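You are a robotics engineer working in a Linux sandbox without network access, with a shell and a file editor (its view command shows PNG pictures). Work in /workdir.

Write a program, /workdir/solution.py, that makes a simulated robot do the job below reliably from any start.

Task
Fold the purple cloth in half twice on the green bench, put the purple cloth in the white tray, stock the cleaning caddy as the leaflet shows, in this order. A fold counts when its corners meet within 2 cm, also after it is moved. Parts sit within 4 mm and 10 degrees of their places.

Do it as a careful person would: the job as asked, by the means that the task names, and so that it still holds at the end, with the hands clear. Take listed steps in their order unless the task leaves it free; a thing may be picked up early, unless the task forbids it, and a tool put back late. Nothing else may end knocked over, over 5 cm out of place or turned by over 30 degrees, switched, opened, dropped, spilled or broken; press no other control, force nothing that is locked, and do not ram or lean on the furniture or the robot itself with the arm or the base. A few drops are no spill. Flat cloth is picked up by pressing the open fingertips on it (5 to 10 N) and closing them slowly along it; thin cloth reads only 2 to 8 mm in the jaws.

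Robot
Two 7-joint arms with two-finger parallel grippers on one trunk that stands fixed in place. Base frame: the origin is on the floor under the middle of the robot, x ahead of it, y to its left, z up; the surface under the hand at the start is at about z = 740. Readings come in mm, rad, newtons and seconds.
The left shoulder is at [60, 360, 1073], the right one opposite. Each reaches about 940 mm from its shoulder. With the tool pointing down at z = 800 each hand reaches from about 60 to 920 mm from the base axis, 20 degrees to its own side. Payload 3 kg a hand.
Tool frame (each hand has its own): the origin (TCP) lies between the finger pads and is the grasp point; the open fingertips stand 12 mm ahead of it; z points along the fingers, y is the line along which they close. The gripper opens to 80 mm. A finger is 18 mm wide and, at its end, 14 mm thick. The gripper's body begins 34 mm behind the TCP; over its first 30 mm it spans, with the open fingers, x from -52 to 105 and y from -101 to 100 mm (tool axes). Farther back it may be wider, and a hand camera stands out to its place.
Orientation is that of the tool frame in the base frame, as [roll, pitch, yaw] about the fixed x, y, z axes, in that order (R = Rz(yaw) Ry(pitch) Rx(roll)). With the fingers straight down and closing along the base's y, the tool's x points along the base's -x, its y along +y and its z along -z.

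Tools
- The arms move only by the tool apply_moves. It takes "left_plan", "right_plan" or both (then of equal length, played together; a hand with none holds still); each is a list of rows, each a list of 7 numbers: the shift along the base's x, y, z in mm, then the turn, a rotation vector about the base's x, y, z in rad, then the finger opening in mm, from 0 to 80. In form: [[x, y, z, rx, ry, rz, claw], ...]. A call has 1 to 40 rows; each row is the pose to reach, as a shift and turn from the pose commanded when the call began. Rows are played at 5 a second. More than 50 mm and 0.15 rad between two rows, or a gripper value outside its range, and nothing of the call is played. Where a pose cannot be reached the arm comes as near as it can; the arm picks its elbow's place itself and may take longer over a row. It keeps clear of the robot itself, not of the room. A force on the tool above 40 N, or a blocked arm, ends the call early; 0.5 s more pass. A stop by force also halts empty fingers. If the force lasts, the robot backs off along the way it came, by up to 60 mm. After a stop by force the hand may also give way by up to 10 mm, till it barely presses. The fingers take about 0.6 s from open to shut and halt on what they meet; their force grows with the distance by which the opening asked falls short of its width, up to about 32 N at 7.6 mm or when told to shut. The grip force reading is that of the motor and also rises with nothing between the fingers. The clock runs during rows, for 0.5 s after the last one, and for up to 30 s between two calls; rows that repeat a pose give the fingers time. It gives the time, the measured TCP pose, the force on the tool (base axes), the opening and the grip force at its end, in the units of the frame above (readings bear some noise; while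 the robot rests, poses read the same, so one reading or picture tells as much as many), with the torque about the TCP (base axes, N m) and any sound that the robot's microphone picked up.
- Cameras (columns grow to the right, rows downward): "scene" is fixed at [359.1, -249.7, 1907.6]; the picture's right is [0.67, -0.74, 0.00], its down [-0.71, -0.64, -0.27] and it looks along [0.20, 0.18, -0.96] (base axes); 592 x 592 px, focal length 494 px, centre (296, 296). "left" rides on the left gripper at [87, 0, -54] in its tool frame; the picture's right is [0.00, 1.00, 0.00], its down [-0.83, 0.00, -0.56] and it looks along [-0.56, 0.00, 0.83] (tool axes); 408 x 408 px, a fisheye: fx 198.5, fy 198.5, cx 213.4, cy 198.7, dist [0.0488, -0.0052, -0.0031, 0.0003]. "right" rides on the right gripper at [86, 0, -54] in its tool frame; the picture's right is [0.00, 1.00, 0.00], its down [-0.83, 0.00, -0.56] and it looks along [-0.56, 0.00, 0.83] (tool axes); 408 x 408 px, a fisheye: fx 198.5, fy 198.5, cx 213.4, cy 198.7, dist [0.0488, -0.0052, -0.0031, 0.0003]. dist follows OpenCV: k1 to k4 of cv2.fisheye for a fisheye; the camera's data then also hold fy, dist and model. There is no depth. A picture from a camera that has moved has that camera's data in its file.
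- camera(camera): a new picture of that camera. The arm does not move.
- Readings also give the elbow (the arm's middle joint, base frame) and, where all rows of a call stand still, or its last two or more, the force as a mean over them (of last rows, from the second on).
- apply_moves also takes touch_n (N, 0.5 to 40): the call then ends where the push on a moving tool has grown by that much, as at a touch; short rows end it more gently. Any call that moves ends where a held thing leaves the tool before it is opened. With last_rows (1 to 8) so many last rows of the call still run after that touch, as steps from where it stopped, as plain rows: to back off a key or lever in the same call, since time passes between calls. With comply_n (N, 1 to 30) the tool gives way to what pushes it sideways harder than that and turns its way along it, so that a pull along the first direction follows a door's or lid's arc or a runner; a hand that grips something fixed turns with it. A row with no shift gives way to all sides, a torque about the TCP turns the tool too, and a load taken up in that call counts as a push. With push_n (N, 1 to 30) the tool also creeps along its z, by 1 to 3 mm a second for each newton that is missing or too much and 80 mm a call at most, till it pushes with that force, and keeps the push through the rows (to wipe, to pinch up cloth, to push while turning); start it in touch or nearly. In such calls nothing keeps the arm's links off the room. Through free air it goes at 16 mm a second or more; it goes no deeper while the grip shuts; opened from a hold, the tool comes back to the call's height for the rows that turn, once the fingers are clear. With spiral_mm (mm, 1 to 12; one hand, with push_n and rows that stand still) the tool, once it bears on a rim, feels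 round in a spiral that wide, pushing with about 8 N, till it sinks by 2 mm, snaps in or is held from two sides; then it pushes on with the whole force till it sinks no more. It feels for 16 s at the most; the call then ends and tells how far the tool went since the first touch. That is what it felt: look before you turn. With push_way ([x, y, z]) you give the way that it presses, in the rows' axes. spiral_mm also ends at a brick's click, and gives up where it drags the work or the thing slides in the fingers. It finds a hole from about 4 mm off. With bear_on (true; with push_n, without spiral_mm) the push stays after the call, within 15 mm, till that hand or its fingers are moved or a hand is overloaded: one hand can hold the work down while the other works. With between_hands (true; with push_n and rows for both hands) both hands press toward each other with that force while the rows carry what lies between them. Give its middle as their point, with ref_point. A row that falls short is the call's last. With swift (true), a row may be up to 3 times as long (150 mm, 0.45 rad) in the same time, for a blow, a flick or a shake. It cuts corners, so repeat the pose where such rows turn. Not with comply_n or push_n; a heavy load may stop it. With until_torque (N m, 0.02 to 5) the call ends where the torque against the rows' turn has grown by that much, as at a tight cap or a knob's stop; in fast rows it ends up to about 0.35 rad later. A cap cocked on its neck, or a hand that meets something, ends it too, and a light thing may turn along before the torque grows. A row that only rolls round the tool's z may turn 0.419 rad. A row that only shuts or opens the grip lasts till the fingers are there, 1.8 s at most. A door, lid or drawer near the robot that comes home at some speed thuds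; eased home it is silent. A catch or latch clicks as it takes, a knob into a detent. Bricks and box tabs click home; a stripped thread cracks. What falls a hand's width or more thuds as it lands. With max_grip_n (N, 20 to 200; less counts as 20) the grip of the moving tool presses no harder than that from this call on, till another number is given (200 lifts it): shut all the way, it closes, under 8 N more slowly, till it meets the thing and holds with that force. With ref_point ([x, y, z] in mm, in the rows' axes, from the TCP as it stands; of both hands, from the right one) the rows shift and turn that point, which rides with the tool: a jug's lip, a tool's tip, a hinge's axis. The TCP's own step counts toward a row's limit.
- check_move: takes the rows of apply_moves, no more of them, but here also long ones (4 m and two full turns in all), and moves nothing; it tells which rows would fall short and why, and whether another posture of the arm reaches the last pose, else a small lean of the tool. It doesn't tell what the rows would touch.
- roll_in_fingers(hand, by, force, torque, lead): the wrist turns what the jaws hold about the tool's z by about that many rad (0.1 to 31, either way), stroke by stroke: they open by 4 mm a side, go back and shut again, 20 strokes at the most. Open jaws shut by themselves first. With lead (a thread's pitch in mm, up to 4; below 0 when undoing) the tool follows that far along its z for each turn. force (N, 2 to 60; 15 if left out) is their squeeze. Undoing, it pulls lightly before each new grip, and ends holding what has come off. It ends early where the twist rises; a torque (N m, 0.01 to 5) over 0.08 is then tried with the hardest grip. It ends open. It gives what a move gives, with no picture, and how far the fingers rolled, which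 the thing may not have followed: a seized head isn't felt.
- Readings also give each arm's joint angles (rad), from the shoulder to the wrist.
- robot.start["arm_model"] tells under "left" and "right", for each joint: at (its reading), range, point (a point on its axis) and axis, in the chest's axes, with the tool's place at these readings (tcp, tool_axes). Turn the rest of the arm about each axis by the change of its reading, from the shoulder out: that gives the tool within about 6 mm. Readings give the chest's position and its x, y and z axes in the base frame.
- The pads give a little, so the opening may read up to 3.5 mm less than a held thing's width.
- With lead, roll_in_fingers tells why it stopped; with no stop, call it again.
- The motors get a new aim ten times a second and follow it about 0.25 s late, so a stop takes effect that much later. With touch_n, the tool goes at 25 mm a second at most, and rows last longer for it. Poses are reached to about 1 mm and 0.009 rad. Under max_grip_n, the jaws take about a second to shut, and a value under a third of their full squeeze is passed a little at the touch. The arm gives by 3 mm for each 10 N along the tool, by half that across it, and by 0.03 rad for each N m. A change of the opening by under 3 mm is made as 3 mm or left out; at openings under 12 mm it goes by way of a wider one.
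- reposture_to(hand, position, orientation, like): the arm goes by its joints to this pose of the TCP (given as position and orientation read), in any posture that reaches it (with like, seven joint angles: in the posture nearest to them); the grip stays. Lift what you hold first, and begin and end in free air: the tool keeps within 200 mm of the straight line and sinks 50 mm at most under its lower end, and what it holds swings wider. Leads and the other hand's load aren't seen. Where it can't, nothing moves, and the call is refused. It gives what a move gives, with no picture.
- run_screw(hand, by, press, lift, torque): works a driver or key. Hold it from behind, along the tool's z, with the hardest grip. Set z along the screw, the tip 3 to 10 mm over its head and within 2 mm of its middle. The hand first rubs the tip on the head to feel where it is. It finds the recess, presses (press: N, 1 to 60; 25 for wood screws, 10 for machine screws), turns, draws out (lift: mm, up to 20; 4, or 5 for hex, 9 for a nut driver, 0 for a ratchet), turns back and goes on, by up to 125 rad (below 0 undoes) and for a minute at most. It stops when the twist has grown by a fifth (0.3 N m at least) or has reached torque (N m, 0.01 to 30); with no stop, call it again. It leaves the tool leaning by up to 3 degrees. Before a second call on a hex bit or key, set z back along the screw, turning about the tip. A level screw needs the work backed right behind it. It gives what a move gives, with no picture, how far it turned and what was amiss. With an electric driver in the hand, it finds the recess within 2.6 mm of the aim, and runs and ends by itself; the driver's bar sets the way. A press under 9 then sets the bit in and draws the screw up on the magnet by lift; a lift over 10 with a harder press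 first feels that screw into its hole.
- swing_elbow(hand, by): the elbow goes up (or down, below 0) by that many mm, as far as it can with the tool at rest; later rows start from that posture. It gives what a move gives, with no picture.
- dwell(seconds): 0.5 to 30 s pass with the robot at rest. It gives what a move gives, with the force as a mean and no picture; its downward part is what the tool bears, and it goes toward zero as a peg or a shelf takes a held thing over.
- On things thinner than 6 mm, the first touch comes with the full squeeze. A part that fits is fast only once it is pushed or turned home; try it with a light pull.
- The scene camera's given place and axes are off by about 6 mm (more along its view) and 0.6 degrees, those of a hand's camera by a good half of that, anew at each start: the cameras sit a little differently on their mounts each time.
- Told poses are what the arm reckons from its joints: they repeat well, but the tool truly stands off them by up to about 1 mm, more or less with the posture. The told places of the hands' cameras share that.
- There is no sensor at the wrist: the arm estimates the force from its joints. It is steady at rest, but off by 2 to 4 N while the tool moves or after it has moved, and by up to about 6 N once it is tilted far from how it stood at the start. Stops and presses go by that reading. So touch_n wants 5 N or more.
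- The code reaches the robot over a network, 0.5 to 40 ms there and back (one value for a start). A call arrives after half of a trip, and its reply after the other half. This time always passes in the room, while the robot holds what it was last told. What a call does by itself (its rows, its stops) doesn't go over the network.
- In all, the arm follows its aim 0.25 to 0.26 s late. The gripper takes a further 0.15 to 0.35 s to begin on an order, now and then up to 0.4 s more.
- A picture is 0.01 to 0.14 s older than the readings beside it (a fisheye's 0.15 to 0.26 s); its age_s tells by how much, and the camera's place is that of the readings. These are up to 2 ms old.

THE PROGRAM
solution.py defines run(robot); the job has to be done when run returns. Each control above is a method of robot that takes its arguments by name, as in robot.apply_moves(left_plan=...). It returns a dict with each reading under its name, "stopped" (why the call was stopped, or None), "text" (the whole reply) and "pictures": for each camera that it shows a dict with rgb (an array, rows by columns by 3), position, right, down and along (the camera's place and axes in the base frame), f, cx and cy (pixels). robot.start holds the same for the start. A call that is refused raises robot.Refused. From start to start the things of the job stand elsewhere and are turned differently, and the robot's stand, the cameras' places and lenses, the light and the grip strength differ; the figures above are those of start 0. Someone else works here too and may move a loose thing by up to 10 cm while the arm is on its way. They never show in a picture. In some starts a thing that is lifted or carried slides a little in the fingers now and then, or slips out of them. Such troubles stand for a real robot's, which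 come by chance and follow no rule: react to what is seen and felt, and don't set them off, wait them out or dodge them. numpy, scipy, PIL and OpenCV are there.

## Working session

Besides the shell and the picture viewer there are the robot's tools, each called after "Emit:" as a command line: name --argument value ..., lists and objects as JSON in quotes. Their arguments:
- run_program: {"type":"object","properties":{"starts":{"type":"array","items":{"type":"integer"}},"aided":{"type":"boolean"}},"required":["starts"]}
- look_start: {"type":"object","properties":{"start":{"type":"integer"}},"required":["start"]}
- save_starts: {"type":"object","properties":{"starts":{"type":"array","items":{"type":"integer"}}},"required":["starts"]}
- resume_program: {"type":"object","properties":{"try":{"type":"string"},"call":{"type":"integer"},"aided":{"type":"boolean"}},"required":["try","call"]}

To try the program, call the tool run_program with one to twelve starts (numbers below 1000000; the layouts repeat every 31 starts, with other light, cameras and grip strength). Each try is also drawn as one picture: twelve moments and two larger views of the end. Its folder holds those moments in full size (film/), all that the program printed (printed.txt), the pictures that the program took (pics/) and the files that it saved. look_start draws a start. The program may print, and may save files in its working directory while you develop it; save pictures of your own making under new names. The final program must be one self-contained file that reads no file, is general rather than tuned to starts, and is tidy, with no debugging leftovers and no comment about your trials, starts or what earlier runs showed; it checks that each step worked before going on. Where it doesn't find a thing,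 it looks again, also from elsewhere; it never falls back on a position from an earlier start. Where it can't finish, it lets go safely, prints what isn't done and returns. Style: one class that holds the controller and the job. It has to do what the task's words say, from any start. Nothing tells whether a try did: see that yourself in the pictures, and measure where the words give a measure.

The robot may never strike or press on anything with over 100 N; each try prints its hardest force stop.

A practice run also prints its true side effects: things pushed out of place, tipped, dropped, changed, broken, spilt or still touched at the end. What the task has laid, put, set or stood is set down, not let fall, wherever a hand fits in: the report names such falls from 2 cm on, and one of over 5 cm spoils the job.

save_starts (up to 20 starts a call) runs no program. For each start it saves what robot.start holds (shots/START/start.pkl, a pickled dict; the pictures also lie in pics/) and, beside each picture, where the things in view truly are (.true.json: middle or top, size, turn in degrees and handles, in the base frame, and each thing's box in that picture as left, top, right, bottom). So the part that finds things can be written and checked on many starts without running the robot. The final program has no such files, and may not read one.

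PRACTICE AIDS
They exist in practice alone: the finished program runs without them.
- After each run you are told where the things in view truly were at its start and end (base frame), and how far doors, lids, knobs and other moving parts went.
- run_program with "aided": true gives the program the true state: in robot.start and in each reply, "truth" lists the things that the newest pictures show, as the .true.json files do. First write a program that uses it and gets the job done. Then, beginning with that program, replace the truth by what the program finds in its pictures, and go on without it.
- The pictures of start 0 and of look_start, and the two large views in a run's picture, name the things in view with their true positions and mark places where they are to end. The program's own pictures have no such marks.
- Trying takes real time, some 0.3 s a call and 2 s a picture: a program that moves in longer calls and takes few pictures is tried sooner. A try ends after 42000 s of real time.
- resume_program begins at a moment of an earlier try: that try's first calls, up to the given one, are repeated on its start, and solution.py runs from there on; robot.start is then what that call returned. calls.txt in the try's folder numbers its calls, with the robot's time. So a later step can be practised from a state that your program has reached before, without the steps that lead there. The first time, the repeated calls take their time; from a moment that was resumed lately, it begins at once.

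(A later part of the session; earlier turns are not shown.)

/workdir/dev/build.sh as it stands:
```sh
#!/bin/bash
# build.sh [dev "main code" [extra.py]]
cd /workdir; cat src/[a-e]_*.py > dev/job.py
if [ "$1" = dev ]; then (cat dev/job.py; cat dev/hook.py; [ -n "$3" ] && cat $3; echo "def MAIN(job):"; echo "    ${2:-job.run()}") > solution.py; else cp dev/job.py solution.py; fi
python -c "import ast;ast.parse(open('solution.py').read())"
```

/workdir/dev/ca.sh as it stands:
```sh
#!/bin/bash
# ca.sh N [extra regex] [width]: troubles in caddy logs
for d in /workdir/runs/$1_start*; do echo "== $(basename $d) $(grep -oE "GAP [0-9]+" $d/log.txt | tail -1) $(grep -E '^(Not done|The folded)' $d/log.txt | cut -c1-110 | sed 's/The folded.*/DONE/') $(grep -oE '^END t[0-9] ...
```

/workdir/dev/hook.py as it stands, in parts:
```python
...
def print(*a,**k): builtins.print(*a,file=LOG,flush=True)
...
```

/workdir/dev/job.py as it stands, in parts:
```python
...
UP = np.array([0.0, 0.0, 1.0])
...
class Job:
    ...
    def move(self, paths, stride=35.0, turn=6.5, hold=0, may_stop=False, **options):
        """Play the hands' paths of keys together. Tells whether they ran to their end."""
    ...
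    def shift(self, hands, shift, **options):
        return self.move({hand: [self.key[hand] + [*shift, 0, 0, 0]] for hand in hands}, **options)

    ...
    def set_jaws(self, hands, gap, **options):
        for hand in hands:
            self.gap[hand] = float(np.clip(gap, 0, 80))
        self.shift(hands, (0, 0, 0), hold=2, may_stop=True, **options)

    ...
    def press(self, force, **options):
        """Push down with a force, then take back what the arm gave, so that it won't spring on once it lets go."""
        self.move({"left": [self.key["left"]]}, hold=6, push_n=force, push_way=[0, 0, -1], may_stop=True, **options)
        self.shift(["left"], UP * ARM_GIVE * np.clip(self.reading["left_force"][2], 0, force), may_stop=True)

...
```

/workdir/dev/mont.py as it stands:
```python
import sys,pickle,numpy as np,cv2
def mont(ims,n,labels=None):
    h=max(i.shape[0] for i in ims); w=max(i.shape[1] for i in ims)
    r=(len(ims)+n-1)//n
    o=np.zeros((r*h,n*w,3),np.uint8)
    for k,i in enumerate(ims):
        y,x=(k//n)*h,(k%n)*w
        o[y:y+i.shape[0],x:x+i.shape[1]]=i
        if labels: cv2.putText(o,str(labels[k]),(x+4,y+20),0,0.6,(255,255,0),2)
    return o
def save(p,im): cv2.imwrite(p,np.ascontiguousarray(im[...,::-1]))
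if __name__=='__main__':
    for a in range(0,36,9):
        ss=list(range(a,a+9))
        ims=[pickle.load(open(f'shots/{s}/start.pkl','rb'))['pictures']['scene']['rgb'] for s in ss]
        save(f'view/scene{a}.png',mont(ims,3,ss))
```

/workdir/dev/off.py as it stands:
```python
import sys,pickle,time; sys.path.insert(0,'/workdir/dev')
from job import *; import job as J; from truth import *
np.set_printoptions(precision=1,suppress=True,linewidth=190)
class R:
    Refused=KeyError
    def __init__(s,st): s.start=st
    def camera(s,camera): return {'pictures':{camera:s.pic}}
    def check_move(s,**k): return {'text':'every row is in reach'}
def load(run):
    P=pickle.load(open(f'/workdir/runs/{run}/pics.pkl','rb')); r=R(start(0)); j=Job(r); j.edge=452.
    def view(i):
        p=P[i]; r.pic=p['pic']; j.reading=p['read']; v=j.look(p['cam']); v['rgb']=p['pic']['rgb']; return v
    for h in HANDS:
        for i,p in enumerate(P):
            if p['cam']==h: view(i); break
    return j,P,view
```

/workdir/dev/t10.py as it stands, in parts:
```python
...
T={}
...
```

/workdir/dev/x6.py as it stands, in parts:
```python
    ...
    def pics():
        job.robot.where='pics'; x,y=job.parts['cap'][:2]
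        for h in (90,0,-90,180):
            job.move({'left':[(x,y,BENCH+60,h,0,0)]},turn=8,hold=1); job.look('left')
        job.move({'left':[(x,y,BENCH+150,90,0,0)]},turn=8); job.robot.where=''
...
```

Emit:
run_program --starts '[5,13,14,15,16,17,18,19,20,21,22,23]' --aided true

```text
start 5: the program ran to its end; ended at 945 s after 657 calls; force stops 0; side effects: none; picture: runs/056_start5/film.png
truly, at the start (base frame, mm): purple cloth middle [679.0, -25.0, 741.0], its own corners [[464.0, 107.0, 741.0], [544.0, -238.0, 741.0], [891.0, -153.0, 741.0], [812.0, 184.0, 741.0]], 100% lying open; green bench top [797.0, 333.0, 740.0], turned -90.0 degrees; tray top [649.0, -409.0, 744.0], turned -73.0 degrees; teal mister middle [812.0, 376.0, 794.0], turned 116.0 degrees; red dust blower middle [747.0, 444.0, 799.0], turned -160.0 degrees; yellow lens brush middle [652.0, 364.0, 792.0], turned -79.0 degrees; blue swab tube middle [767.0, 308.0, 781.0], turned -1.0 degrees; orange squeegee middle [626.0, 262.0, 771.0], turned -59.0 degrees; white mister cap middle [680.0, 203.0, 753.0], turned 125.0 degrees; white tray middle [649.0, -409.0, 755.0], turned -73.0 degrees; brass thumb nut middle [547.0, 708.0, 753.0], turned -90.0 degrees; brass thumb nut middle [547.0, 628.0, 753.0], turned -90.0 degrees; brass thumb nut middle [599.0, 668.0, 753.0], turned -90.0 degrees; brass thumb nut middle [599.0, 588.0, 753.0], turned -90.0 degrees; clamp rest middle [652.0, 648.0, 746.0], turned -90.0 degrees; red frame middle [637.0, 883.0, 756.0], turned 180.0 degrees
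truly, at the end (base frame, mm): purple cloth middle [640.0, -414.0, 748.0], its own corners [[534.0, -359.0, 752.0], [532.0, -361.0, 745.0], [533.0, -367.0, 746.0], [531.0, -364.0, 748.0]], 26% lying open; green bench top [797.0, 333.0, 740.0], turned -90.0 degrees; tray top [649.0, -409.0, 744.0], turned -73.0 degrees; teal mister middle [547.0, 423.0, 802.0], turned 117.0 degrees; red dust blower middle [548.0, 370.0, 807.0], turned -165.0 degrees; yellow lens brush middle [548.0, 325.0, 800.0], turned -87.0 degrees; blue swab tube middle [547.0, 284.0, 789.0], turned 0.0 degrees; orange squeegee middle [548.0, 242.0, 779.0], turned -90.0 degrees; white mister cap middle [547.0, 423.0, 849.0], turned 125.0 degrees; cleaning caddy middle [547.0, 337.0, 757.0], turned -90.0 degrees; leaflet middle [1017.0, 210.0, 873.0], turned -93.0 degrees; white tray middle [649.0, -409.0, 755.0], turned -73.0 degrees

start 13: the program ran to its end; ended at 850 s after 621 calls; force stops 0; side effects: none; picture: runs/056_start13/film.png
truly, at the start (base frame, mm): purple cloth middle [685.0, -107.0, 741.0], its own corners [[477.0, 37.0, 741.0], [539.0, -313.0, 741.0], [890.0, -246.0, 741.0], [830.0, 94.0, 741.0]], 100% lying open; tray top [658.0, -531.0, 744.0], turned -97.0 degrees; teal mister middle [668.0, 400.0, 794.0], turned 143.0 degrees; red dust blower middle [772.0, 229.0, 799.0], turned 112.0 degrees; yellow lens brush middle [746.0, 159.0, 792.0], turned -98.0 degrees; blue swab tube middle [702.0, 266.0, 781.0], turned -29.0 degrees; orange squeegee middle [645.0, 161.0, 771.0], turned -104.0 degrees; white mister cap middle [625.0, 255.0, 753.0], turned -113.0 degrees; cleaning caddy middle [547.0, 238.0, 757.0], turned -90.0 degrees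; white tray middle [658.0, -531.0, 755.0], turned -97.0 degrees; brass thumb nut middle [599.0, 488.0, 753.0], turned -90.0 degrees; brass thumb nut middle [547.0, 528.0, 753.0], turned -90.0 degrees
truly, at the end (base frame, mm): purple cloth middle [650.0, -535.0, 750.0], its own corners [[573.0, -444.0, 750.0], [574.0, -445.0, 745.0], [571.0, -449.0, 746.0], [570.0, -446.0, 748.0]], 25% lying open; green bench top [797.0, 233.0, 740.0], turned -90.0 degrees; tray top [658.0, -531.0, 744.0], turned -97.0 degrees; teal mister middle [548.0, 324.0, 802.0], turned 143.0 degrees; red dust blower middle [548.0, 271.0, 807.0], turned 110.0 degrees; yellow lens brush middle [547.0, 225.0, 800.0], turned -97.0 degrees; blue swab tube middle [547.0, 185.0, 789.0], turned -28.0 degrees; orange squeegee middle [547.0, 143.0, 779.0], turned -90.0 degrees; white mister cap middle [548.0, 324.0, 849.0], turned -52.0 degrees; cleaning caddy middle [548.0, 238.0, 757.0], turned -90.0 degrees; leaflet middle [1005.0, 72.0, 873.0], turned -92.0 degrees; white tray middle [658.0, -531.0, 755.0], turned -97.0 degrees

start 14: the program ran to its end; ended at 606 s after 321 calls; force stops 0; side effects: none; picture: runs/056_start14/film.png
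truly, at the start (base frame, mm): purple cloth middle [698.0, -25.0, 741.0], its own corners [[498.0, 129.0, 741.0], [542.0, -223.0, 741.0], [896.0, -174.0, 741.0], [852.0, 169.0, 741.0]], 100% lying open; green bench top [797.0, 333.0, 740.0], turned -90.0 degrees; tray top [704.0, -402.0, 744.0], turned -78.0 degrees; teal mister middle [838.0, 301.0, 794.0], turned 32.0 degrees; red dust blower middle [785.0, 444.0, 799.0], turned 5.0 degrees; yellow lens brush middle [781.0, 328.0, 792.0], turned -79.0 degrees; blue swab tube middle [595.0, 485.0, 781.0], turned 35.0 degrees; orange squeegee middle [720.0, 318.0, 771.0], turned -33.0 degrees; white mister cap middle [716.0, 180.0, 753.0], turned -167.0 degrees; brass thumb nut middle [547.0, 708.0, 753.0], turned -90.0 degrees; brass thumb nut middle [547.0, 628.0, 753.0], turned -90.0 degrees; brass thumb nut middle [599.0, 668.0, 753.0], turned -90.0 degrees; brass thumb nut middle [599.0, 588.0, 753.0], turned -90.0 degrees; clamp rest middle [652.0, 648.0, 746.0], turned -90.0 degrees; red frame middle [637.0, 883.0, 756.0], turned -180.0 degrees; white tray middle [704.0, -402.0, 755.0], turned -78.0 degrees
truly, at the end (base frame, mm): purple cloth middle [690.0, -410.0, 748.0], its own corners [[592.0, -344.0, 749.0], [591.0, -341.0, 745.0], [588.0, -349.0, 747.0], [591.0, -343.0, 747.0]], 26% lying open; green bench top [797.0, 333.0, 740.0], turned -90.0 degrees; tray top [704.0, -402.0, 744.0], turned -78.0 degrees; teal mister middle [519.0, 109.0, 794.0], turned -135.0 degrees; red dust blower middle [785.0, 444.0, 799.0], turned 5.0 degrees; yellow lens brush middle [842.0, 306.0, 749.0], turned -109.0 degrees; blue swab tube middle [595.0, 485.0, 781.0], turned 35.0 degrees; orange squeegee middle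 [709.0, 370.0, 746.0], turned 131.0 degrees; white mister cap middle [519.0, 109.0, 841.0], turned 27.0 degrees; brass thumb nut middle [599.0, 588.0, 753.0], turned -90.0 degrees; brass thumb nut middle [599.0, 668.0, 753.0], turned -90.0 degrees; brass thumb nut middle [547.0, 628.0, 753.0], turned -90.0 degrees; clamp rest middle [652.0, 648.0, 746.0], turned -90.0 degrees; clear press plate middle [707.0, 648.0, 770.0], turned -90.0 degrees; brass thumb nut middle [547.0, 708.0, 753.0], turned -90.0 degrees; purple glue tube middle [772.0, 813.0, 829.0], turned 0.0 degrees

start 15: the program ran to its end; ended at 545 s after 350 calls; force stops 1, the hardest at 43 N; side effects: none; picture: runs/056_start15/film.png
truly, at the start (base frame, mm): purple cloth middle [692.0, 3.0, 741.0], its own corners [[476.0, 135.0, 741.0], [558.0, -211.0, 741.0], [904.0, -124.0, 741.0], [825.0, 212.0, 741.0]], 100% lying open; green bench top [797.0, 383.0, 740.0], turned -90.0 degrees; tray top [702.0, -368.0, 744.0], turned -110.0 degrees; teal mister middle [667.0, 511.0, 794.0], turned -32.0 degrees; red dust blower middle [843.0, 373.0, 799.0], turned 33.0 degrees; yellow lens brush middle [672.0, 378.0, 792.0], turned -122.0 degrees; blue swab tube middle [726.0, 270.0, 781.0], turned 94.0 degrees; orange squeegee middle [625.0, 341.0, 771.0], turned -86.0 degrees; white mister cap middle [662.0, 244.0, 753.0], turned -158.0 degrees; cleaning caddy middle [547.0, 388.0, 757.0], turned -90.0 degrees; brass thumb nut middle [599.0, 638.0, 753.0], turned -90.0 degrees; brass thumb nut middle [547.0, 678.0, 753.0], turned -90.0 degrees
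truly, at the end (base frame, mm): purple cloth middle [692.0, -364.0, 748.0], its own corners [[637.0, -258.0, 751.0], [638.0, -260.0, 745.0], [631.0, -262.0, 747.0], [635.0, -258.0, 748.0]], 26% lying open; green bench top [797.0, 383.0, 740.0], turned -90.0 degrees; tray top [702.0, -368.0, 744.0], turned -110.0 degrees; teal mister middle [549.0, 475.0, 802.0], turned -29.0 degrees; red dust blower middle [548.0, 422.0, 807.0], turned 34.0 degrees; yellow lens brush middle [547.0, 377.0, 800.0], turned -124.0 degrees; blue swab tube middle [547.0, 337.0, 789.0], turned 95.0 degrees; orange squeegee middle [548.0, 295.0, 779.0], turned 90.0 degrees; white mister cap middle [549.0, 475.0, 849.0], turned -157.0 degrees; cleaning caddy middle [548.0, 389.0, 757.0], turned -90.0 degrees; leaflet middle [1005.0, 330.0, 873.0], turned -89.0 degrees; white tray middle [702.0, -368.0, 755.0], turned -110.0 degrees

start 16: the program ran to its end; ended at 715 s after 532 calls; force stops 0; side effects: none; picture: runs/056_start16/film.png
truly, at the start (base frame, mm): purple cloth middle [707.0, -37.0, 741.0], its own corners [[501.0, 110.0, 741.0], [558.0, -240.0, 741.0], [910.0, -180.0, 741.0], [855.0, 162.0, 741.0]], 100% lying open; green bench top [797.0, 333.0, 740.0], turned -90.0 degrees; tray top [710.0, -413.0, 744.0], turned -95.0 degrees; teal mister middle [852.0, 355.0, 794.0], turned 68.0 degrees; red dust blower middle [692.0, 187.0, 799.0], turned 70.0 degrees; yellow lens brush middle [647.0, 338.0, 792.0], turned -126.0 degrees; blue swab tube middle [827.0, 456.0, 781.0], turned -143.0 degrees; orange squeegee middle [687.0, 256.0, 771.0], turned -62.0 degrees; white mister cap middle [701.0, 351.0, 753.0], turned 74.0 degrees; cleaning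 caddy middle [547.0, 338.0, 757.0], turned -90.0 degrees; brass thumb nut middle [599.0, 588.0, 753.0], turned -90.0 degrees; brass thumb nut middle [547.0, 628.0, 753.0], turned -90.0 degrees; brass thumb nut middle [599.0, 668.0, 753.0], turned -90.0 degrees; white tray middle [710.0, -413.0, 755.0], turned -95.0 degrees; clamp rest middle [652.0, 648.0, 746.0], turned -90.0 degrees
truly, at the end (base frame, mm): purple cloth middle [699.0, -407.0, 747.0], its own corners [[616.0, -323.0, 750.0], [612.0, -322.0, 745.0], [612.0, -324.0, 747.0], [611.0, -327.0, 748.0]], 26% lying open; green bench top [797.0, 333.0, 740.0], turned -90.0 degrees; tray top [710.0, -413.0, 744.0], turned -95.0 degrees; teal mister middle [548.0, 423.0, 802.0], turned 67.0 degrees; red dust blower middle [547.0, 371.0, 807.0], turned 70.0 degrees; yellow lens brush middle [548.0, 326.0, 800.0], turned -126.0 degrees; blue swab tube middle [604.0, 357.0, 752.0], turned 167.0 degrees; orange squeegee middle [588.0, 107.0, 771.0], turned -44.0 degrees; white mister cap middle [548.0, 423.0, 849.0], turned 74.0 degrees; cleaning caddy middle [547.0, 338.0, 757.0], turned -90.0 degrees; leaflet middle [1008.0, 239.0, 873.0], turned -90.0 degrees; white tray middle [710.0, -413.0, 755.0], turned -95.0 degrees

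start 17: the program ran to its end; ended at 533 s after 347 calls; force stops 0; side effects: none; picture: runs/056_start17/film.png
truly, at the start (base frame, mm): purple cloth middle [674.0, -35.0, 741.0], its own corners [[456.0, 93.0, 741.0], [544.0, -251.0, 741.0], [889.0, -159.0, 741.0], [803.0, 176.0, 741.0]], 100% lying open; green bench top [797.0, 333.0, 740.0], turned -90.0 degrees; tray top [590.0, -407.0, 744.0], turned -91.0 degrees; teal mister middle [586.0, 502.0, 794.0], turned 174.0 degrees; red dust blower middle [784.0, 439.0, 799.0], turned -56.0 degrees; yellow lens brush middle [688.0, 238.0, 792.0], turned -83.0 degrees; blue swab tube middle [821.0, 250.0, 781.0], turned -6.0 degrees; orange squeegee middle [639.0, 383.0, 771.0], turned -82.0 degrees; white mister cap middle [632.0, 309.0, 753.0], turned -87.0 degrees; cleaning caddy middle [547.0, 338.0, 757.0], turned -90.0 degrees; brass thumb nut middle [599.0, 588.0, 753.0], turned -90.0 degrees; brass thumb nut middle [547.0, 628.0, 753.0], turned -90.0 degrees; white tray middle [590.0, -407.0, 755.0], turned -91.0 degrees; brass thumb nut middle [599.0, 668.0, 753.0], turned -90.0 degrees; clamp rest middle [652.0, 648.0, 746.0], turned -90.0 degrees; clear press plate middle [707.0, 648.0, 770.0], turned -90.0 degrees
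truly, at the end (base frame, mm): purple cloth middle [579.0, -410.0, 747.0], its own corners [[496.0, -327.0, 750.0], [496.0, -325.0, 745.0], [492.0, -328.0, 746.0], [494.0, -324.0, 747.0]], 27% lying open; green bench top [797.0, 333.0, 740.0], turned -90.0 degrees; tray top [590.0, -407.0, 744.0], turned -91.0 degrees; teal mister middle [547.0, 424.0, 802.0], turned 174.0 degrees; red dust blower middle [547.0, 371.0, 807.0], turned -54.0 degrees; yellow lens brush middle [547.0, 326.0, 800.0], turned -83.0 degrees; blue swab tube middle [547.0, 286.0, 789.0], turned -7.0 degrees; orange squeegee middle [546.0, 244.0, 779.0], turned 89.0 degrees; white mister cap middle [547.0, 424.0, 849.0], turned -87.0 degrees; cleaning caddy middle [547.0, 338.0, 757.0], turned -90.0 degrees; leaflet middle [1017.0, 317.0, 873.0], turned -94.0 degrees; white tray middle [590.0, -407.0, 755.0], turned -91.0 degrees

start 18: the program ran to its end; ended at 504 s after 318 calls; force stops 0; side effects: none; picture: runs/056_start18/film.png
truly, at the start (base frame, mm): purple cloth middle [664.0, -63.0, 741.0], its own corners [[463.0, 91.0, 741.0], [508.0, -261.0, 741.0], [862.0, -212.0, 741.0], [818.0, 131.0, 741.0]], 100% lying open; green bench top [797.0, 283.0, 740.0], turned -90.0 degrees; tray top [643.0, -473.0, 744.0], turned -90.0 degrees; teal mister middle [640.0, 354.0, 794.0], turned -6.0 degrees; red dust blower middle [808.0, 303.0, 799.0], turned 22.0 degrees; yellow lens brush middle [667.0, 286.0, 792.0], turned -97.0 degrees; blue swab tube middle [744.0, 278.0, 781.0], turned 73.0 degrees; orange squeegee middle [637.0, 205.0, 771.0], turned -102.0 degrees; white mister cap middle [727.0, 435.0, 753.0], turned 176.0 degrees; brass thumb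 nut middle [547.0, 658.0, 753.0], turned -90.0 degrees; brass thumb nut middle [547.0, 578.0, 753.0], turned -90.0 degrees; brass thumb nut middle [599.0, 618.0, 753.0], turned -90.0 degrees; brass thumb nut middle [599.0, 538.0, 753.0], turned -90.0 degrees; clamp rest middle [652.0, 598.0, 746.0], turned -90.0 degrees; red frame middle [637.0, 833.0, 756.0], turned 180.0 degrees; white tray middle [643.0, -473.0, 755.0], turned -90.0 degrees
truly, at the end (base frame, mm): purple cloth middle [632.0, -475.0, 748.0], its own corners [[544.0, -396.0, 750.0], [544.0, -393.0, 745.0], [538.0, -403.0, 747.0], [543.0, -393.0, 747.0]], 26% lying open; green bench top [797.0, 283.0, 740.0], turned -90.0 degrees; tray top [643.0, -473.0, 744.0], turned -90.0 degrees; teal mister middle [548.0, 373.0, 802.0], turned -6.0 degrees; red dust blower middle [547.0, 321.0, 807.0], turned 22.0 degrees; yellow lens brush middle [548.0, 276.0, 800.0], turned -96.0 degrees; blue swab tube middle [548.0, 235.0, 789.0], turned 72.0 degrees; orange squeegee middle [548.0, 193.0, 779.0], turned -90.0 degrees; white mister cap middle [548.0, 373.0, 849.0], turned 179.0 degrees; cleaning caddy middle [548.0, 288.0, 757.0], turned -90.0 degrees; leaflet middle [998.0, 214.0, 873.0], turned -86.0 degrees; white tray middle [643.0, -473.0, 755.0], turned -90.0 degrees

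start 19: the program ran to its end; ended at 674 s after 438 calls; force stops 0; side effects: none; picture: runs/056_start19/film.png
truly, at the start (base frame, mm): purple cloth middle [684.0, -97.0, 741.0], its own corners [[480.0, 53.0, 741.0], [532.0, -299.0, 741.0], [885.0, -242.0, 741.0], [834.0, 100.0, 741.0]], 100% lying open; green bench top [797.0, 233.0, 740.0], turned -90.0 degrees; tray top [651.0, -532.0, 744.0], turned -85.0 degrees; teal mister middle [759.0, 180.0, 794.0], turned 66.0 degrees; red dust blower middle [851.0, 388.0, 799.0], turned 125.0 degrees; yellow lens brush middle [789.0, 281.0, 792.0], turned -106.0 degrees; blue swab tube middle [704.0, 423.0, 781.0], turned -33.0 degrees; orange squeegee middle [666.0, 142.0, 771.0], turned -90.0 degrees; white mister cap middle [738.0, 378.0, 753.0], turned -88.0 degrees; brass thumb nut middle [547.0, 608.0, 753.0], turned -90.0 degrees; red frame middle [637.0, 783.0, 756.0], turned -180.0 degrees; brass thumb nut middle [599.0, 568.0, 753.0], turned -90.0 degrees; brass thumb nut middle [547.0, 528.0, 753.0], turned -90.0 degrees; purple glue tube middle [772.0, 713.0, 829.0], turned 0.0 degrees; clamp rest middle [652.0, 548.0, 746.0], turned -90.0 degrees; brass thumb nut middle [599.0, 488.0, 753.0], turned -90.0 degrees
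truly, at the end (base frame, mm): purple cloth middle [639.0, -523.0, 748.0], its own corners [[544.0, -453.0, 750.0], [543.0, -453.0, 745.0], [540.0, -453.0, 747.0], [542.0, -450.0, 747.0]], 26% lying open; green bench top [797.0, 233.0, 740.0], turned -90.0 degrees; tray top [651.0, -532.0, 744.0], turned -85.0 degrees; teal mister middle [548.0, 324.0, 802.0], turned 66.0 degrees; red dust blower middle [548.0, 271.0, 807.0], turned 127.0 degrees; yellow lens brush middle [549.0, 225.0, 800.0], turned -105.0 degrees; blue swab tube middle [549.0, 185.0, 789.0], turned -128.0 degrees; orange squeegee middle [548.0, 143.0, 779.0], turned -90.0 degrees; white mister cap middle [548.0, 324.0, 849.0], turned -87.0 degrees; cleaning caddy middle [548.0, 237.0, 757.0], turned -90.0 degrees; leaflet middle [1026.0, 141.0, 873.0], turned -90.0 degrees; white tray middle [651.0, -532.0, 755.0], turned -85.0 degrees

start 20: the program ran to its end; ended at 497 s after 319 calls; force stops 0; side effects: none; picture: runs/056_start20/film.png
truly, at the start (base frame, mm): purple cloth middle [675.0, 50.0, 741.0], its own corners [[480.0, 211.0, 741.0], [512.0, -142.0, 741.0], [867.0, -106.0, 741.0], [836.0, 238.0, 741.0]], 100% lying open; green bench top [797.0, 383.0, 740.0], turned -90.0 degrees; tray top [663.0, -347.0, 744.0], turned -87.0 degrees; teal mister middle [670.0, 481.0, 794.0], turned 55.0 degrees; red dust blower middle [767.0, 355.0, 799.0], turned 166.0 degrees; yellow lens brush middle [749.0, 420.0, 792.0], turned -100.0 degrees; blue swab tube middle [757.0, 459.0, 781.0], turned -94.0 degrees; orange squeegee middle [678.0, 305.0, 771.0], turned -31.0 degrees; white mister cap middle [866.0, 294.0, 753.0], turned 105.0 degrees; cleaning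 caddy middle [547.0, 388.0, 757.0], turned -90.0 degrees; brass thumb nut middle [599.0, 638.0, 753.0], turned -90.0 degrees; white tray middle [663.0, -347.0, 755.0], turned -87.0 degrees; brass thumb nut middle [547.0, 678.0, 753.0], turned -90.0 degrees; brass thumb nut middle [599.0, 718.0, 753.0], turned -90.0 degrees
truly, at the end (base frame, mm): purple cloth middle [653.0, -346.0, 750.0], its own corners [[561.0, -271.0, 750.0], [560.0, -271.0, 745.0], [559.0, -276.0, 746.0], [558.0, -274.0, 748.0]], 25% lying open; green bench top [797.0, 383.0, 740.0], turned -90.0 degrees; tray top [663.0, -347.0, 744.0], turned -87.0 degrees; teal mister middle [548.0, 474.0, 802.0], turned 55.0 degrees; red dust blower middle [548.0, 421.0, 807.0], turned 164.0 degrees; yellow lens brush middle [547.0, 376.0, 800.0], turned 110.0 degrees; blue swab tube middle [548.0, 336.0, 789.0], turned -94.0 degrees; orange squeegee middle [548.0, 294.0, 779.0], turned 90.0 degrees; white mister cap middle [548.0, 474.0, 849.0], turned 106.0 degrees; cleaning caddy middle [547.0, 388.0, 757.0], turned -90.0 degrees; leaflet middle [1029.0, 297.0, 873.0], turned -89.0 degrees; white tray middle [663.0, -347.0, 755.0], turned -87.0 degrees

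start 21: the program ran to its end; ended at 509 s after 322 calls; force stops 0; side effects: none; picture: runs/056_start21/film.png
truly, at the start (base frame, mm): purple cloth middle [691.0, -108.0, 741.0], its own corners [[490.0, 45.0, 741.0], [536.0, -307.0, 741.0], [889.0, -256.0, 741.0], [845.0, 86.0, 741.0]], 100% lying open; green bench top [797.0, 283.0, 740.0], turned -90.0 degrees; tray top [694.0, -483.0, 744.0], turned -82.0 degrees; teal mister middle [652.0, 431.0, 794.0], turned 52.0 degrees; red dust blower middle [751.0, 329.0, 799.0], turned 28.0 degrees; yellow lens brush middle [659.0, 266.0, 792.0], turned -91.0 degrees; blue swab tube middle [733.0, 421.0, 781.0], turned 33.0 degrees; orange squeegee middle [708.0, 196.0, 771.0], turned -77.0 degrees; white mister cap middle [833.0, 206.0, 753.0], turned 87.0 degrees; brass thumb nut middle [547.0, 658.0, 753.0], turned -90.0 degrees; brass thumb nut middle [547.0, 578.0, 753.0], turned -90.0 degrees; white tray middle [694.0, -483.0, 755.0], turned -82.0 degrees; brass thumb nut middle [599.0, 618.0, 753.0], turned -90.0 degrees; brass thumb nut middle [599.0, 538.0, 753.0], turned -90.0 degrees; clamp rest middle [652.0, 598.0, 746.0], turned -90.0 degrees; red frame middle [637.0, 833.0, 756.0], turned 180.0 degrees
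truly, at the end (base frame, mm): purple cloth middle [682.0, -485.0, 750.0], its own corners [[587.0, -417.0, 749.0], [586.0, -410.0, 745.0], [580.0, -425.0, 747.0], [589.0, -414.0, 748.0]], 26% lying open; green bench top [797.0, 283.0, 740.0], turned -90.0 degrees; tray top [694.0, -483.0, 744.0], turned -82.0 degrees; teal mister middle [548.0, 374.0, 802.0], turned 51.0 degrees; red dust blower middle [548.0, 321.0, 807.0], turned 27.0 degrees; yellow lens brush middle [548.0, 275.0, 800.0], turned -93.0 degrees; blue swab tube middle [548.0, 235.0, 789.0], turned 34.0 degrees; orange squeegee middle [549.0, 193.0, 779.0], turned -90.0 degrees; white mister cap middle [548.0, 374.0, 849.0], turned 86.0 degrees; cleaning caddy middle [548.0, 288.0, 757.0], turned -90.0 degrees; leaflet middle [993.0, 288.0, 873.0], turned -82.0 degrees; white tray middle [694.0, -483.0, 755.0], turned -82.0 degrees

start 22: the program ran to its end; ended at 507 s after 327 calls; force stops 0; side effects: none; picture: runs/056_start22/film.png
truly, at the start (base frame, mm): purple cloth middle [691.0, -63.0, 741.0], its own corners [[489.0, 89.0, 741.0], [537.0, -263.0, 741.0], [890.0, -210.0, 741.0], [843.0, 133.0, 741.0]], 100% lying open; green bench top [797.0, 333.0, 740.0], turned -90.0 degrees; tray top [669.0, -413.0, 744.0], turned -84.0 degrees; teal mister middle [840.0, 410.0, 794.0], turned -136.0 degrees; red dust blower middle [723.0, 342.0, 799.0], turned 71.0 degrees; yellow lens brush middle [738.0, 401.0, 792.0], turned -89.0 degrees; blue swab tube middle [790.0, 273.0, 781.0], turned -101.0 degrees; orange squeegee middle [645.0, 278.0, 771.0], turned -59.0 degrees; white mister cap middle [689.0, 410.0, 753.0], turned -7.0 degrees; brass thumb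 nut middle [547.0, 708.0, 753.0], turned -90.0 degrees; brass thumb nut middle [547.0, 628.0, 753.0], turned -90.0 degrees; brass thumb nut middle [599.0, 668.0, 753.0], turned -90.0 degrees; white tray middle [669.0, -413.0, 755.0], turned -84.0 degrees; brass thumb nut middle [599.0, 588.0, 753.0], turned -90.0 degrees; clamp rest middle [652.0, 648.0, 746.0], turned -90.0 degrees
truly, at the end (base frame, mm): purple cloth middle [656.0, -414.0, 747.0], its own corners [[560.0, -344.0, 750.0], [558.0, -349.0, 745.0], [556.0, -348.0, 747.0], [556.0, -345.0, 748.0]], 26% lying open; green bench top [797.0, 333.0, 740.0], turned -90.0 degrees; tray top [669.0, -413.0, 744.0], turned -84.0 degrees; teal mister middle [548.0, 425.0, 802.0], turned -135.0 degrees; red dust blower middle [548.0, 371.0, 807.0], turned 71.0 degrees; yellow lens brush middle [547.0, 325.0, 800.0], turned -89.0 degrees; blue swab tube middle [548.0, 286.0, 789.0], turned -101.0 degrees; orange squeegee middle [547.0, 244.0, 779.0], turned 91.0 degrees; white mister cap middle [548.0, 425.0, 849.0], turned -8.0 degrees; cleaning caddy middle [547.0, 338.0, 757.0], turned -90.0 degrees; leaflet middle [1011.0, 292.0, 873.0], turned -94.0 degrees; white tray middle [669.0, -413.0, 755.0], turned -84.0 degrees

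start 23: the program ran to its end; ended at 543 s after 350 calls; force stops 0; side effects: none; picture: runs/056_start23/film.png
truly, at the start (base frame, mm): purple cloth middle [660.0, -149.0, 741.0], its own corners [[454.0, -3.0, 741.0], [512.0, -353.0, 741.0], [863.0, -290.0, 741.0], [807.0, 51.0, 741.0]], 100% lying open; green bench top [797.0, 233.0, 740.0], turned -90.0 degrees; tray top [692.0, -533.0, 744.0], turned -79.0 degrees; teal mister middle [754.0, 312.0, 794.0], turned -105.0 degrees; red dust blower middle [744.0, 117.0, 799.0], turned 34.0 degrees; yellow lens brush middle [665.0, 280.0, 792.0], turned -97.0 degrees; blue swab tube middle [686.0, 351.0, 781.0], turned 141.0 degrees; orange squeegee middle [713.0, 207.0, 771.0], turned -95.0 degrees; white mister cap middle [615.0, 181.0, 753.0], turned -37.0 degrees; brass thumb nut middle [547.0, 608.0, 753.0], turned -90.0 degrees; red frame middle [637.0, 783.0, 756.0], turned 180.0 degrees; brass thumb nut middle [599.0, 568.0, 753.0], turned -90.0 degrees; brass thumb nut middle [547.0, 528.0, 753.0], turned -90.0 degrees; purple glue tube middle [772.0, 713.0, 829.0], turned 0.0 degrees; clamp rest middle [652.0, 548.0, 746.0], turned -90.0 degrees; brass thumb nut middle [599.0, 488.0, 753.0], turned -90.0 degrees
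truly, at the end (base frame, mm): purple cloth middle [685.0, -538.0, 747.0], its own corners [[588.0, -472.0, 750.0], [587.0, -470.0, 745.0], [584.0, -474.0, 746.0], [585.0, -469.0, 748.0]], 26% lying open; green bench top [797.0, 233.0, 740.0], turned -90.0 degrees; tray top [692.0, -533.0, 744.0], turned -79.0 degrees; teal mister middle [546.0, 324.0, 802.0], turned -105.0 degrees; red dust blower middle [547.0, 271.0, 807.0], turned 35.0 degrees; yellow lens brush middle [547.0, 226.0, 800.0], turned -129.0 degrees; blue swab tube middle [547.0, 185.0, 789.0], turned 140.0 degrees; orange squeegee middle [546.0, 144.0, 779.0], turned -90.0 degrees; white mister cap middle [546.0, 324.0, 849.0], turned -36.0 degrees; cleaning caddy middle [547.0, 238.0, 757.0], turned -90.0 degrees; leaflet middle [1015.0, 190.0, 873.0], turned -94.0 degrees; white tray middle [692.0, -533.0, 755.0], turned -79.0 degrees
```

```bash
cd /workdir && bash dev/ca.sh 056 '' 210 14
```

```text
== 056_start13 GAP 7 DONE END t850 real 1326 surveys 20
 #307 t482 ['the held thing left the tool'] ('l', [614.8, 78.0, 820.4], [-0.4, -0.7, 0.2], 0.0)
#321 t497 survey | WRONG squeegee [83. 90. 0.] err [ 0.8 10.5 0. ] true ([645, 90, 746], 83.0, 90)
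Looking again, as the squeegee isn't where it was.
#344 t522 survey | WRONG squeegee [85.5 90. 0. ] err [-0.1 9.3 0. ] true ([728, 42, 746], 85.0, 90)
 #362 t543 ['the held thing left the tool'] ('l', [730.1, 66.7, 781.7], [-1.2, -0.1, 0.9], 40.9)
 SLID #362 squeegee [ 8.6 -0.3 26.1] [-11.7 1. 39.7] 90
Looking again, as the fingers missed the squeegee.
 MOVED #391 orange squeegee [726. 51. 746.] -> [726. 51. 893.] 90
 MOVED #392 survey orange squeegee [726. 51. 893.] -> [726. 53. 746.] 90
Looking again, as the fingers missed the squeegee.
 MOVED #418 orange squeegee [726. 57. 746.] -> [726. 57. 895.] 90
 MOVED #419 survey orange squeegee [726. 57. 895.] -> [727. 60. 746.] 90
Looking again, as the fingers missed the squeegee.
 MOVED #446 orange squeegee [726. 65. 746.] -> [726. 66. 894.] 90
== 056_start14 GAP 9 Not done: stocking the caddy, as the mister can't be found. END t606 real 1268 surveys 22
 MOVED #198 teal mister [546. 427. 803.] -> [546. 431. 848.] 3
 MOVED #198 white mister cap [544. 430. 850.] -> [543. 431. 895.] 3
 MOVED #199 survey teal mister [546. 431. 848.] -> [534. 446. 848.] 2
 MOVED #199 survey white mister cap [543. 431. 895.] -> [532. 446. 894.] 2
 MOVED #201 survey teal mister [533. 445. 852.] -> [566. 308. 877.] 2
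 MOVED #201 survey white mister cap [532. 446. 898.] -> [565. 309. 923.] 2
 MOVED #203 survey teal mister [566. 308. 877.] -> [564. 419. 876.] 2
 MOVED #203 survey white mister cap [565. 309. 923.] -> [563. 420. 923.] 2
 MOVED #205 survey teal mister [564. 419. 876.] -> [685. 504. 938.] 3
 MOVED #205 survey white mister cap [563. 420. 923.] -> [683. 505. 984.] 3
 MOVED #207 survey teal mister [685. 504. 938.] -> [776. 363. 937.] 4
 MOVED #207 survey white mister cap [683. 505. 984.] -> [773. 364. 983.] 4
 MOVED #209 survey teal mister [776. 363. 937.] -> [685. 223. 938.] 4
 MOVED #209 survey white mister cap [773. 364. 983.] -> [682. 225. 984.] 4
== 056_start15 GAP 8 DONE END t545 real 1055 surveys 8
 SLID #179 cap [-2.6 -0.4 3.6] [-3.1 -0.7 -0.5] 1
== 056_start16 GAP 7 Not done: stocking the caddy, as the swab tube can't be put in its place. END t715 real 1217 surveys 19
 #270 t430 ['the held thing left the tool'] ('l', [826.4, 457.5, 871.2], [0.8, 1.5, -1.3], 0.0)
 #297 t466 ['the held thing left the tool'] ('l', [555.7, 290.7, 891.6], [0.9, 0.2, -0.9], 0.0)
Looking again, as there is no way to grip the swab tube.
Looking again, as there is no way to grip the swab tube.
Looking again, as there is no way to grip the swab tube.
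Looking again, as there is no way to grip the swab tube.
Looking again, as there is no way to grip the swab tube.
Looking again, as there is no way to grip the swab tube.
Looking again, as there is no way to grip the swab tube.
Looking again, as there is no way to grip the swab tube.
Looking again, as there is no way to grip the swab tube.
Looking again, as there is no way to grip the swab tube.
Looking again, as there is no way to grip the swab tube.
== 056_start17 GAP 6 DONE END t533 real 978 surveys 8
 SLID #183 cap [-1.5 -0.2 4.6] [-0.3 -0.3 1.5] 1
== 056_start18 GAP 12 DONE END t504 real 970 surveys 7
 SLID #174 cap [ 0.1 -0.2 4. ] [ 0.7 -0.1 1.1] 0
== 056_start19 GAP 5 DONE END t674 real 1128 surveys 11
 #269 t447 ['the held thing left the tool'] ('l', [703.4, 423.2, 871.9], [0.5, -0.2, -0.6], 0.0)
 #294 t481 ['the held thing left the tool'] ('l', [547.1, 185.2, 892.2], [0.2, 0.1, -0.5], 0.0)
 MOVED #297 blue swab tube [778. 284. 752.] -> [792. 295. 752.] 89
 #326 t520 ['the held thing left the tool'] ('l', [616.4, 7.5, 795.1], [-0.5, 1.3, -0.5], 0.0)
== 056_start20 GAP 7 DONE END t497 real 1014 surveys 7
== 056_start21 GAP 16 DONE END t509 real 983 surveys 7
== 056_start22 GAP 7 DONE END t507 real 1015 surveys 7
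== 056_start23 GAP 6 DONE END t543 real 1043 surveys 8
 #306 t489 ['the held thing left the tool'] ('l', [713.1, 205.0, 831.9], [-1.7, -0.2, 0.2], 41.4)
 SLID #306 squeegee [-1.6 -0.4 14.8] [-5.5 12.4 61. ] 5
== 056_start5 GAP 10 DONE END t945 real 1378 surveys 25
Looking again, as the cap isn't where it was.
 #355 t559 ['the held thing left the tool'] ('l', [576.8, 144.4, 817.3], [0.3, 0.5, -0.4], 0.0)
Looking again, as the fingers missed the squeegee.
 MOVED #387 orange squeegee [554. 137. 746.] -> [553. 137. 894.] 90
 MOVED #388 survey orange squeegee [553. 137. 894.] -> [558. 138. 746.] 90
Looking again, as the fingers missed the squeegee.
 MOVED #415 orange squeegee [561. 134. 746.] -> [560. 135. 894.] 90
 MOVED #416 survey orange squeegee [560. 135. 894.] -> [561. 132. 747.] 90
Looking again, as the fingers missed the squeegee.
 MOVED #442 orange squeegee [563. 128. 746.] -> [563. 128. 894.] 90
 MOVED #443 survey orange squeegee [563. 128. 894.] -> [562. 124. 746.] 90
Looking again, as the fingers missed the squeegee.
 MOVED #470 orange squeegee [564. 120. 746.] -> [564. 120. 894.] 90
 MOVED #471 survey orange squeegee [564. 120. 894.] -> [567. 121. 746.] 90
```

```bash
cd /workdir && grep -A22 "plan_transfer cap" runs/056_start14/log.txt | cut -c1-210 | head -30; echo; grep -A22 "plan_transfer cap" runs/056_start15/log.txt | cut -c1-230 | head -22; echo; grep -A16 "plan_transfer cap" runs/056_start17/log.txt | cut -c1-230 | head -18
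```

```text
#177 t323 plan_transfer cap take [715.9 181.3 745.  127.5   0.    0. ] put [546.8 424.3 841.  127.5   0.    0. ] carry z [840, 840, 840, 881, 881] | true ([716, 180, 753], -167.0, 0)
#187 t337 take cap [-0.7 -0.   0.2] | true ([716, 181, 753], -167.0, 1) jaws 25.0 80.0
#191 t343 held_foot cap [ 0.4  0.7 40.1] | true ([548, 425, 889], -167.0, 1)
   #192 t347 ['stopped in row 17 (left hand): TOUCH'] ('l', [546.6, 424.1, 854.3], [-2.0, 0.4, 0.6], 25.0)
   #195 t352 ['heard: snap'] ('l', [547.1, 424.0, 852.9], [-8.2, -0.1, 29.9], 25.0)
#196 t352 insert cap None | true ([548, 424, 849], -167.0, 1)
#197 t354 transfer cap None | true ([544, 430, 850], -167.0, 5)
   MOVED #198  teal mister [546. 427. 803.] -> [546. 431. 848.] 3
   MOVED #198  white mister cap [544. 430. 850.] -> [543. 431. 895.] 3
   MOVED #199 survey teal mister [546. 431. 848.] -> [534. 446. 848.] 2
   MOVED #199 survey white mister cap [543. 431. 895.] -> [532. 446. 894.] 2
   MOVED #201 survey teal mister [533. 445. 852.] -> [566. 308. 877.] 2
   MOVED #201 survey white mister cap [532. 446. 898.] -> [565. 309. 923.] 2
   MOVED #203 survey teal mister [566. 308. 877.] -> [564. 419. 876.] 2
   MOVED #203 survey white mister cap [565. 309. 923.] -> [563. 420. 923.] 2
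   MOVED #205 survey teal mister [564. 419. 876.] -> [685. 504. 938.] 3
   MOVED #205 survey white mister cap [563. 420. 923.] -> [683. 505. 984.] 3
   MOVED #207 survey teal mister [685. 504. 938.] -> [776. 363. 937.] 4
   MOVED #207 survey white mister cap [683. 505. 984.] -> [773. 364. 983.] 4
   MOVED #209 survey teal mister [776. 363. 937.] -> [685. 223. 938.] 4
   MOVED #209 survey white mister cap [773. 364. 983.] -> [682. 225. 984.] 4
   #211 t375 ['heard: thud'] ('l', [760.6, 79.4, 986.0], [-0.2, 0.1, 0.4], 80.0)
   MOVED #211 survey teal mister [685. 223. 938.] -> [741. 283. 757.] 90

#160 t275 plan_transfer cap take [661.5 244.9 745.  157.5   0.    0. ] put [547.2 474.6 841.  157.5   0.    0. ] carry z [840, 840, 840, 881, 881] | true ([662, 244, 753], -158.0, 0)
#167 t287 take cap [0.1 0.  0.3] | true ([662, 245, 754], -156.0, 1) jaws 24.9 80.1
#172 t293 held_foot cap [ 0.8  1.3 39.7] | true ([549, 477, 889], -156.0, 1)
   #174 t298 ['stopped in row 15 (left hand): TOUCH'] ('l', [547.2, 473.8, 860.8], [1.0, 0.0, -0.3], 24.9)
   #177 t314 ['the left tool went since the first touch: [1.3, -3.8, -6.2]', 'stopped in row 7 (left hand): it sank and bears again, or is held from two sides'] ('l', [548.8, 469.7, 854.6], [0.1, 0.6, 1.8], 24.9)
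   #179 t316 ['heard: snap', 'stopped in row 6 (left hand): the force on the tool passed its limit at 43 N (the readings are from after the stop)'] ('l', [549.2, 471.4, 848.5], [-1.2, -0.2, 3.9], 24.6)
   SLID #179 cap [-2.6 -0.4  3.6] [-3.1 -0.7 -0.5] 1
#180 t317 insert cap None | true ([550, 474, 849], -157.0, 1)
#181 t318 transfer cap None | true ([549, 474, 849], -157.0, 0)
#193 t330 survey  caddy err [-0.4  0.3 -0.5] back 914/909.0 clutter 2172 stocked 2
#194 t330 plan_transfer blower take [843.2 373.  825.  135.    0.    0. ] put [547.9 421.5 833.  135.    0.    0. ] carry z [880, 880, 880, 880, 880] | true ([843, 373, 799], 33.0, 0)
#203 t347 take blower [-0.2  0.   0.3] | true ([843, 373, 799], 33.0, 0) jaws 6.7 80.1
#208 t354 held_foot blower [ 0.1  0.  39.9] | true ([549, 422, 847], 34.0, 1)
#213 t362 insert blower None | true ([549, 422, 807], 34.0, 1)
#214 t363 transfer blower None | true ([548, 422, 807], 34.0, 0)
#226 t375 survey  caddy err [-0.3  0.2 -0.5] back 914/909.0 clutter 2178 stocked 3
#227 t375 plan_transfer brush take [672.8 380.5 800.3  -7.5   0.   12. ] put [547.9 378.2 808.3  -7.5   0.   12. ] carry z [860, 860, 860, 860, 860] | true ([672, 378, 792], -122.0, 0)
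#237 t393 take brush [ 0.3 -0.   0.8] | true ([672, 378, 793], -122.0, 0) jaws 14.3 80.1
#242 t398 held_foot brush [ 1.1  1.2 40. ] | true ([549, 376, 841], -122.0, 0)
   #244 t403 ['stopped in row 17 (left hand): TOUCH'] ('l', [547.8, 373.9, 820.6], [0.0, 0.6, -1.2], 14.6)
#246 t406 insert brush None | true ([547, 374, 801], -123.0, 2)
#247 t407 transfer brush None | true ([549, 377, 801], -124.0, 2)

#162 t278 plan_transfer cap take [631.8 309.2 745.  157.5   0.    0. ] put [547.6 423.2 841.  157.5   0.    0. ] carry z [860, 860, 860, 881, 881] | true ([632, 309, 753], -87.0, 0)
#172 t292 take cap [-0.5  0.   0.2] | true ([632, 309, 753], -87.0, 0) jaws 25.4 79.9
#177 t298 held_foot cap [ 0.1 -0.2 39. ] | true ([548, 423, 888], -87.0, 0)
   #180 t304 ['stopped in row 17 (left hand): TOUCH'] ('l', [547.7, 423.3, 854.6], [-0.9, -0.4, 2.6], 25.4)
   #183 t308 ['heard: snap'] ('l', [548.6, 423.8, 850.5], [-5.0, -0.4, 28.2], 25.4)
   SLID #183 cap [-1.5 -0.2  4.6] [-0.3 -0.3  1.5] 1
#184 t309 insert cap None | true ([548, 424, 849], -88.0, 0)
#185 t311 transfer cap None | true ([547, 424, 849], -87.0, 0)
#197 t323 survey  caddy err [-0.3 -0.7 -0.3] back 923/921.0 clutter 2208 stocked 2
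#198 t323 plan_transfer blower take [784.8 437.2 825.  135.    0.    0. ] put [546.9 370.5 833.  135.    0.    0. ] carry z [900, 900, 900, 900, 900] | true ([784, 439, 799], -56.0, 0)
#207 t341 take blower [-0.2  0.  -0.5] | true ([784, 439, 799], -55.0, 1) jaws 6.6 79.9
#211 t346 held_foot blower [-0.   1.8 40.3] | true ([547, 371, 847], -55.0, 1)
#216 t355 insert blower None | true ([547, 370, 807], -54.0, 1)
#217 t356 transfer blower None | true ([548, 371, 807], -54.0, 0)
#229 t368 survey  caddy err [-0.2  0.  -0.3] back 923/921.0 clutter 2151 stocked 3
#230 t368 plan_transfer brush take [687.8 239.4 800.3  -7.5   0.   12. ] put [547.1 328.  808.3  -7.5   0.   12. ] carry z [860, 860, 860, 860, 860] | true ([688, 238, 792], -83.0, 0)
#237 t383 take brush [0.  0.  0.2] | true ([688, 238, 793], -83.0, 0) jaws 14.5 79.9
```

```bash
cd /workdir/dev && cat > t24.py <<'E'
from off import *
from mont import *
run=sys.argv[1]; P=pickle.load(open(f'/workdir/runs/{run}/pics.pkl','rb')); ims=[];names=[]
for c in map(int,sys.argv[2:]):
    p=min(P,key=lambda p:abs(p['call']-c)); ims.append(np.clip(p['pic']['rgb'][::-1,::-1]*1.3,0,255).astype(np.uint8).copy()); names.append(str(p['call']))
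save('/workdir/view/a.png',mont(ims,3,names))
E
python t24.py 056_start14 191 201 205; sed -n 190,200p ../runs/056_start14/calls.txt; cat ../runs/056_start14/printed.txt | head
```

```text
190 342.8 s apply_moves
191 342.8 s camera
192 347.0 s apply_moves
193 348.9 s apply_moves
194 349.6 s apply_moves
195 351.5 s apply_moves
196 352.2 s apply_moves
197 354.1 s apply_moves
198 355.4 s apply_moves
199 356.5 s apply_moves
200 357.2 s apply_moves
```

View /workdir/view/a.png

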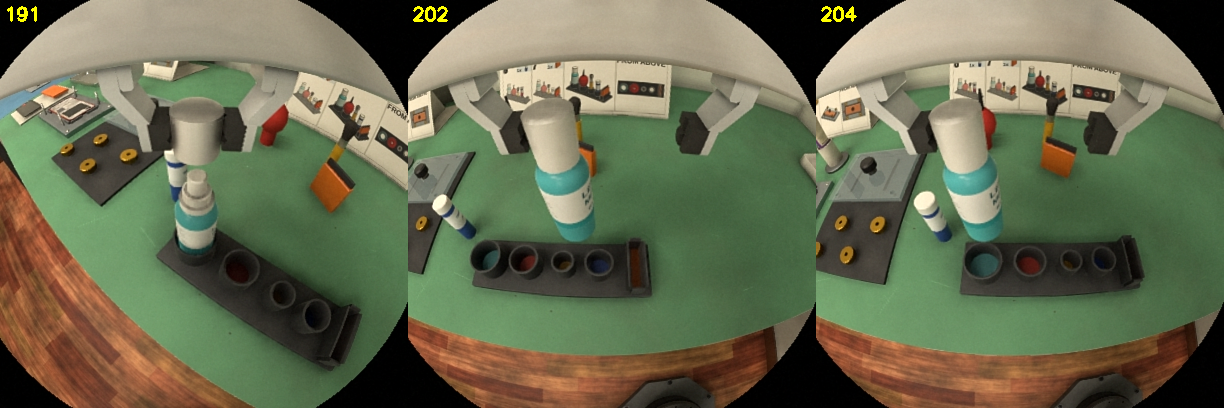

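```bash
cd /workdir/dev && python - <<'E'
import pickle,glob,os
o=[]
for d in sorted(glob.glob('/workdir/runs/05[56]_start*')):
    P=pickle.load(open(d+'/pics.pkl','rb'))
    r=[p['read'] for p in P if p['where']=='held_foot:cap']; m=[p['read'] for p in P if p['where']=='held_foot:mister']
    if r: o.append('%s %.1f/%.0fN(m %.0f)'%(d.split('start')[-1],r[0]['left_finger_gap'],r[0]['left_grip_force'],m[0]['left_grip_force']))
print('  '.join(o))
E
cat > x7.py <<'E'
def st(job,tag):
    job.robot.camera(camera='left'); T=job.robot.T; r=job.reading
    print(tag,r['left_position'],r['left_force'],r['left_finger_gap'],r['left_grip_force'],T['white mister cap']['centre'],T['white mister cap']['tilt'],T['cleaning caddy']['centre'])
def X(job):
    job.key['left'][3]=127.5; job.gap['left']=0; st(job,'start')
    job.press(29); st(job,'pressed')
    job.set_jaws(['left'],33); st(job,'open33')
    job.set_jaws(['left'],42); st(job,'open42')
    job.move({'left':[job.key['left']+[0,0,0,30,0,0]]},turn=6,hold=1); st(job,'turn+30')
    job.move({'left':[job.key['left']-[0,0,0,60,0,0]]},turn=6,hold=1); st(job,'turn-30')
    job.set_jaws(['left'],50); st(job,'open50')
    job.shift(['left'],UP*10); st(job,'up10')
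E
cd ..; bash dev/build.sh dev "X(job)" dev/x7.py
```

```text
0 25.4/32N(m 32)  1 24.9/37N(m 36)  10 24.8/26N(m 26)  12 25.5/31N(m 31)  2 25.0/30N(m 30)  3 25.4/21N(m 21)  4 25.3/25N(m 25)  6 25.5/31N(m 31)  8 25.6/27N(m 27)  9 25.1/41N(m 41)  13 25.4/45N(m 45)  14 25.0/38N(m 38)  15 24.9/21N(m 21)  16 25.3/39N(m 39)  17 25.4/24N(m 25)  18 25.2/24N(m 24)  19 25.4/34N(m 33)  20 25.7/43N(m 43)  21 25.2/32N(m 32)  22 25.1/32N(m 32)  23 25.2/24N(m 24)  5 25.6/38N(m 38)
```

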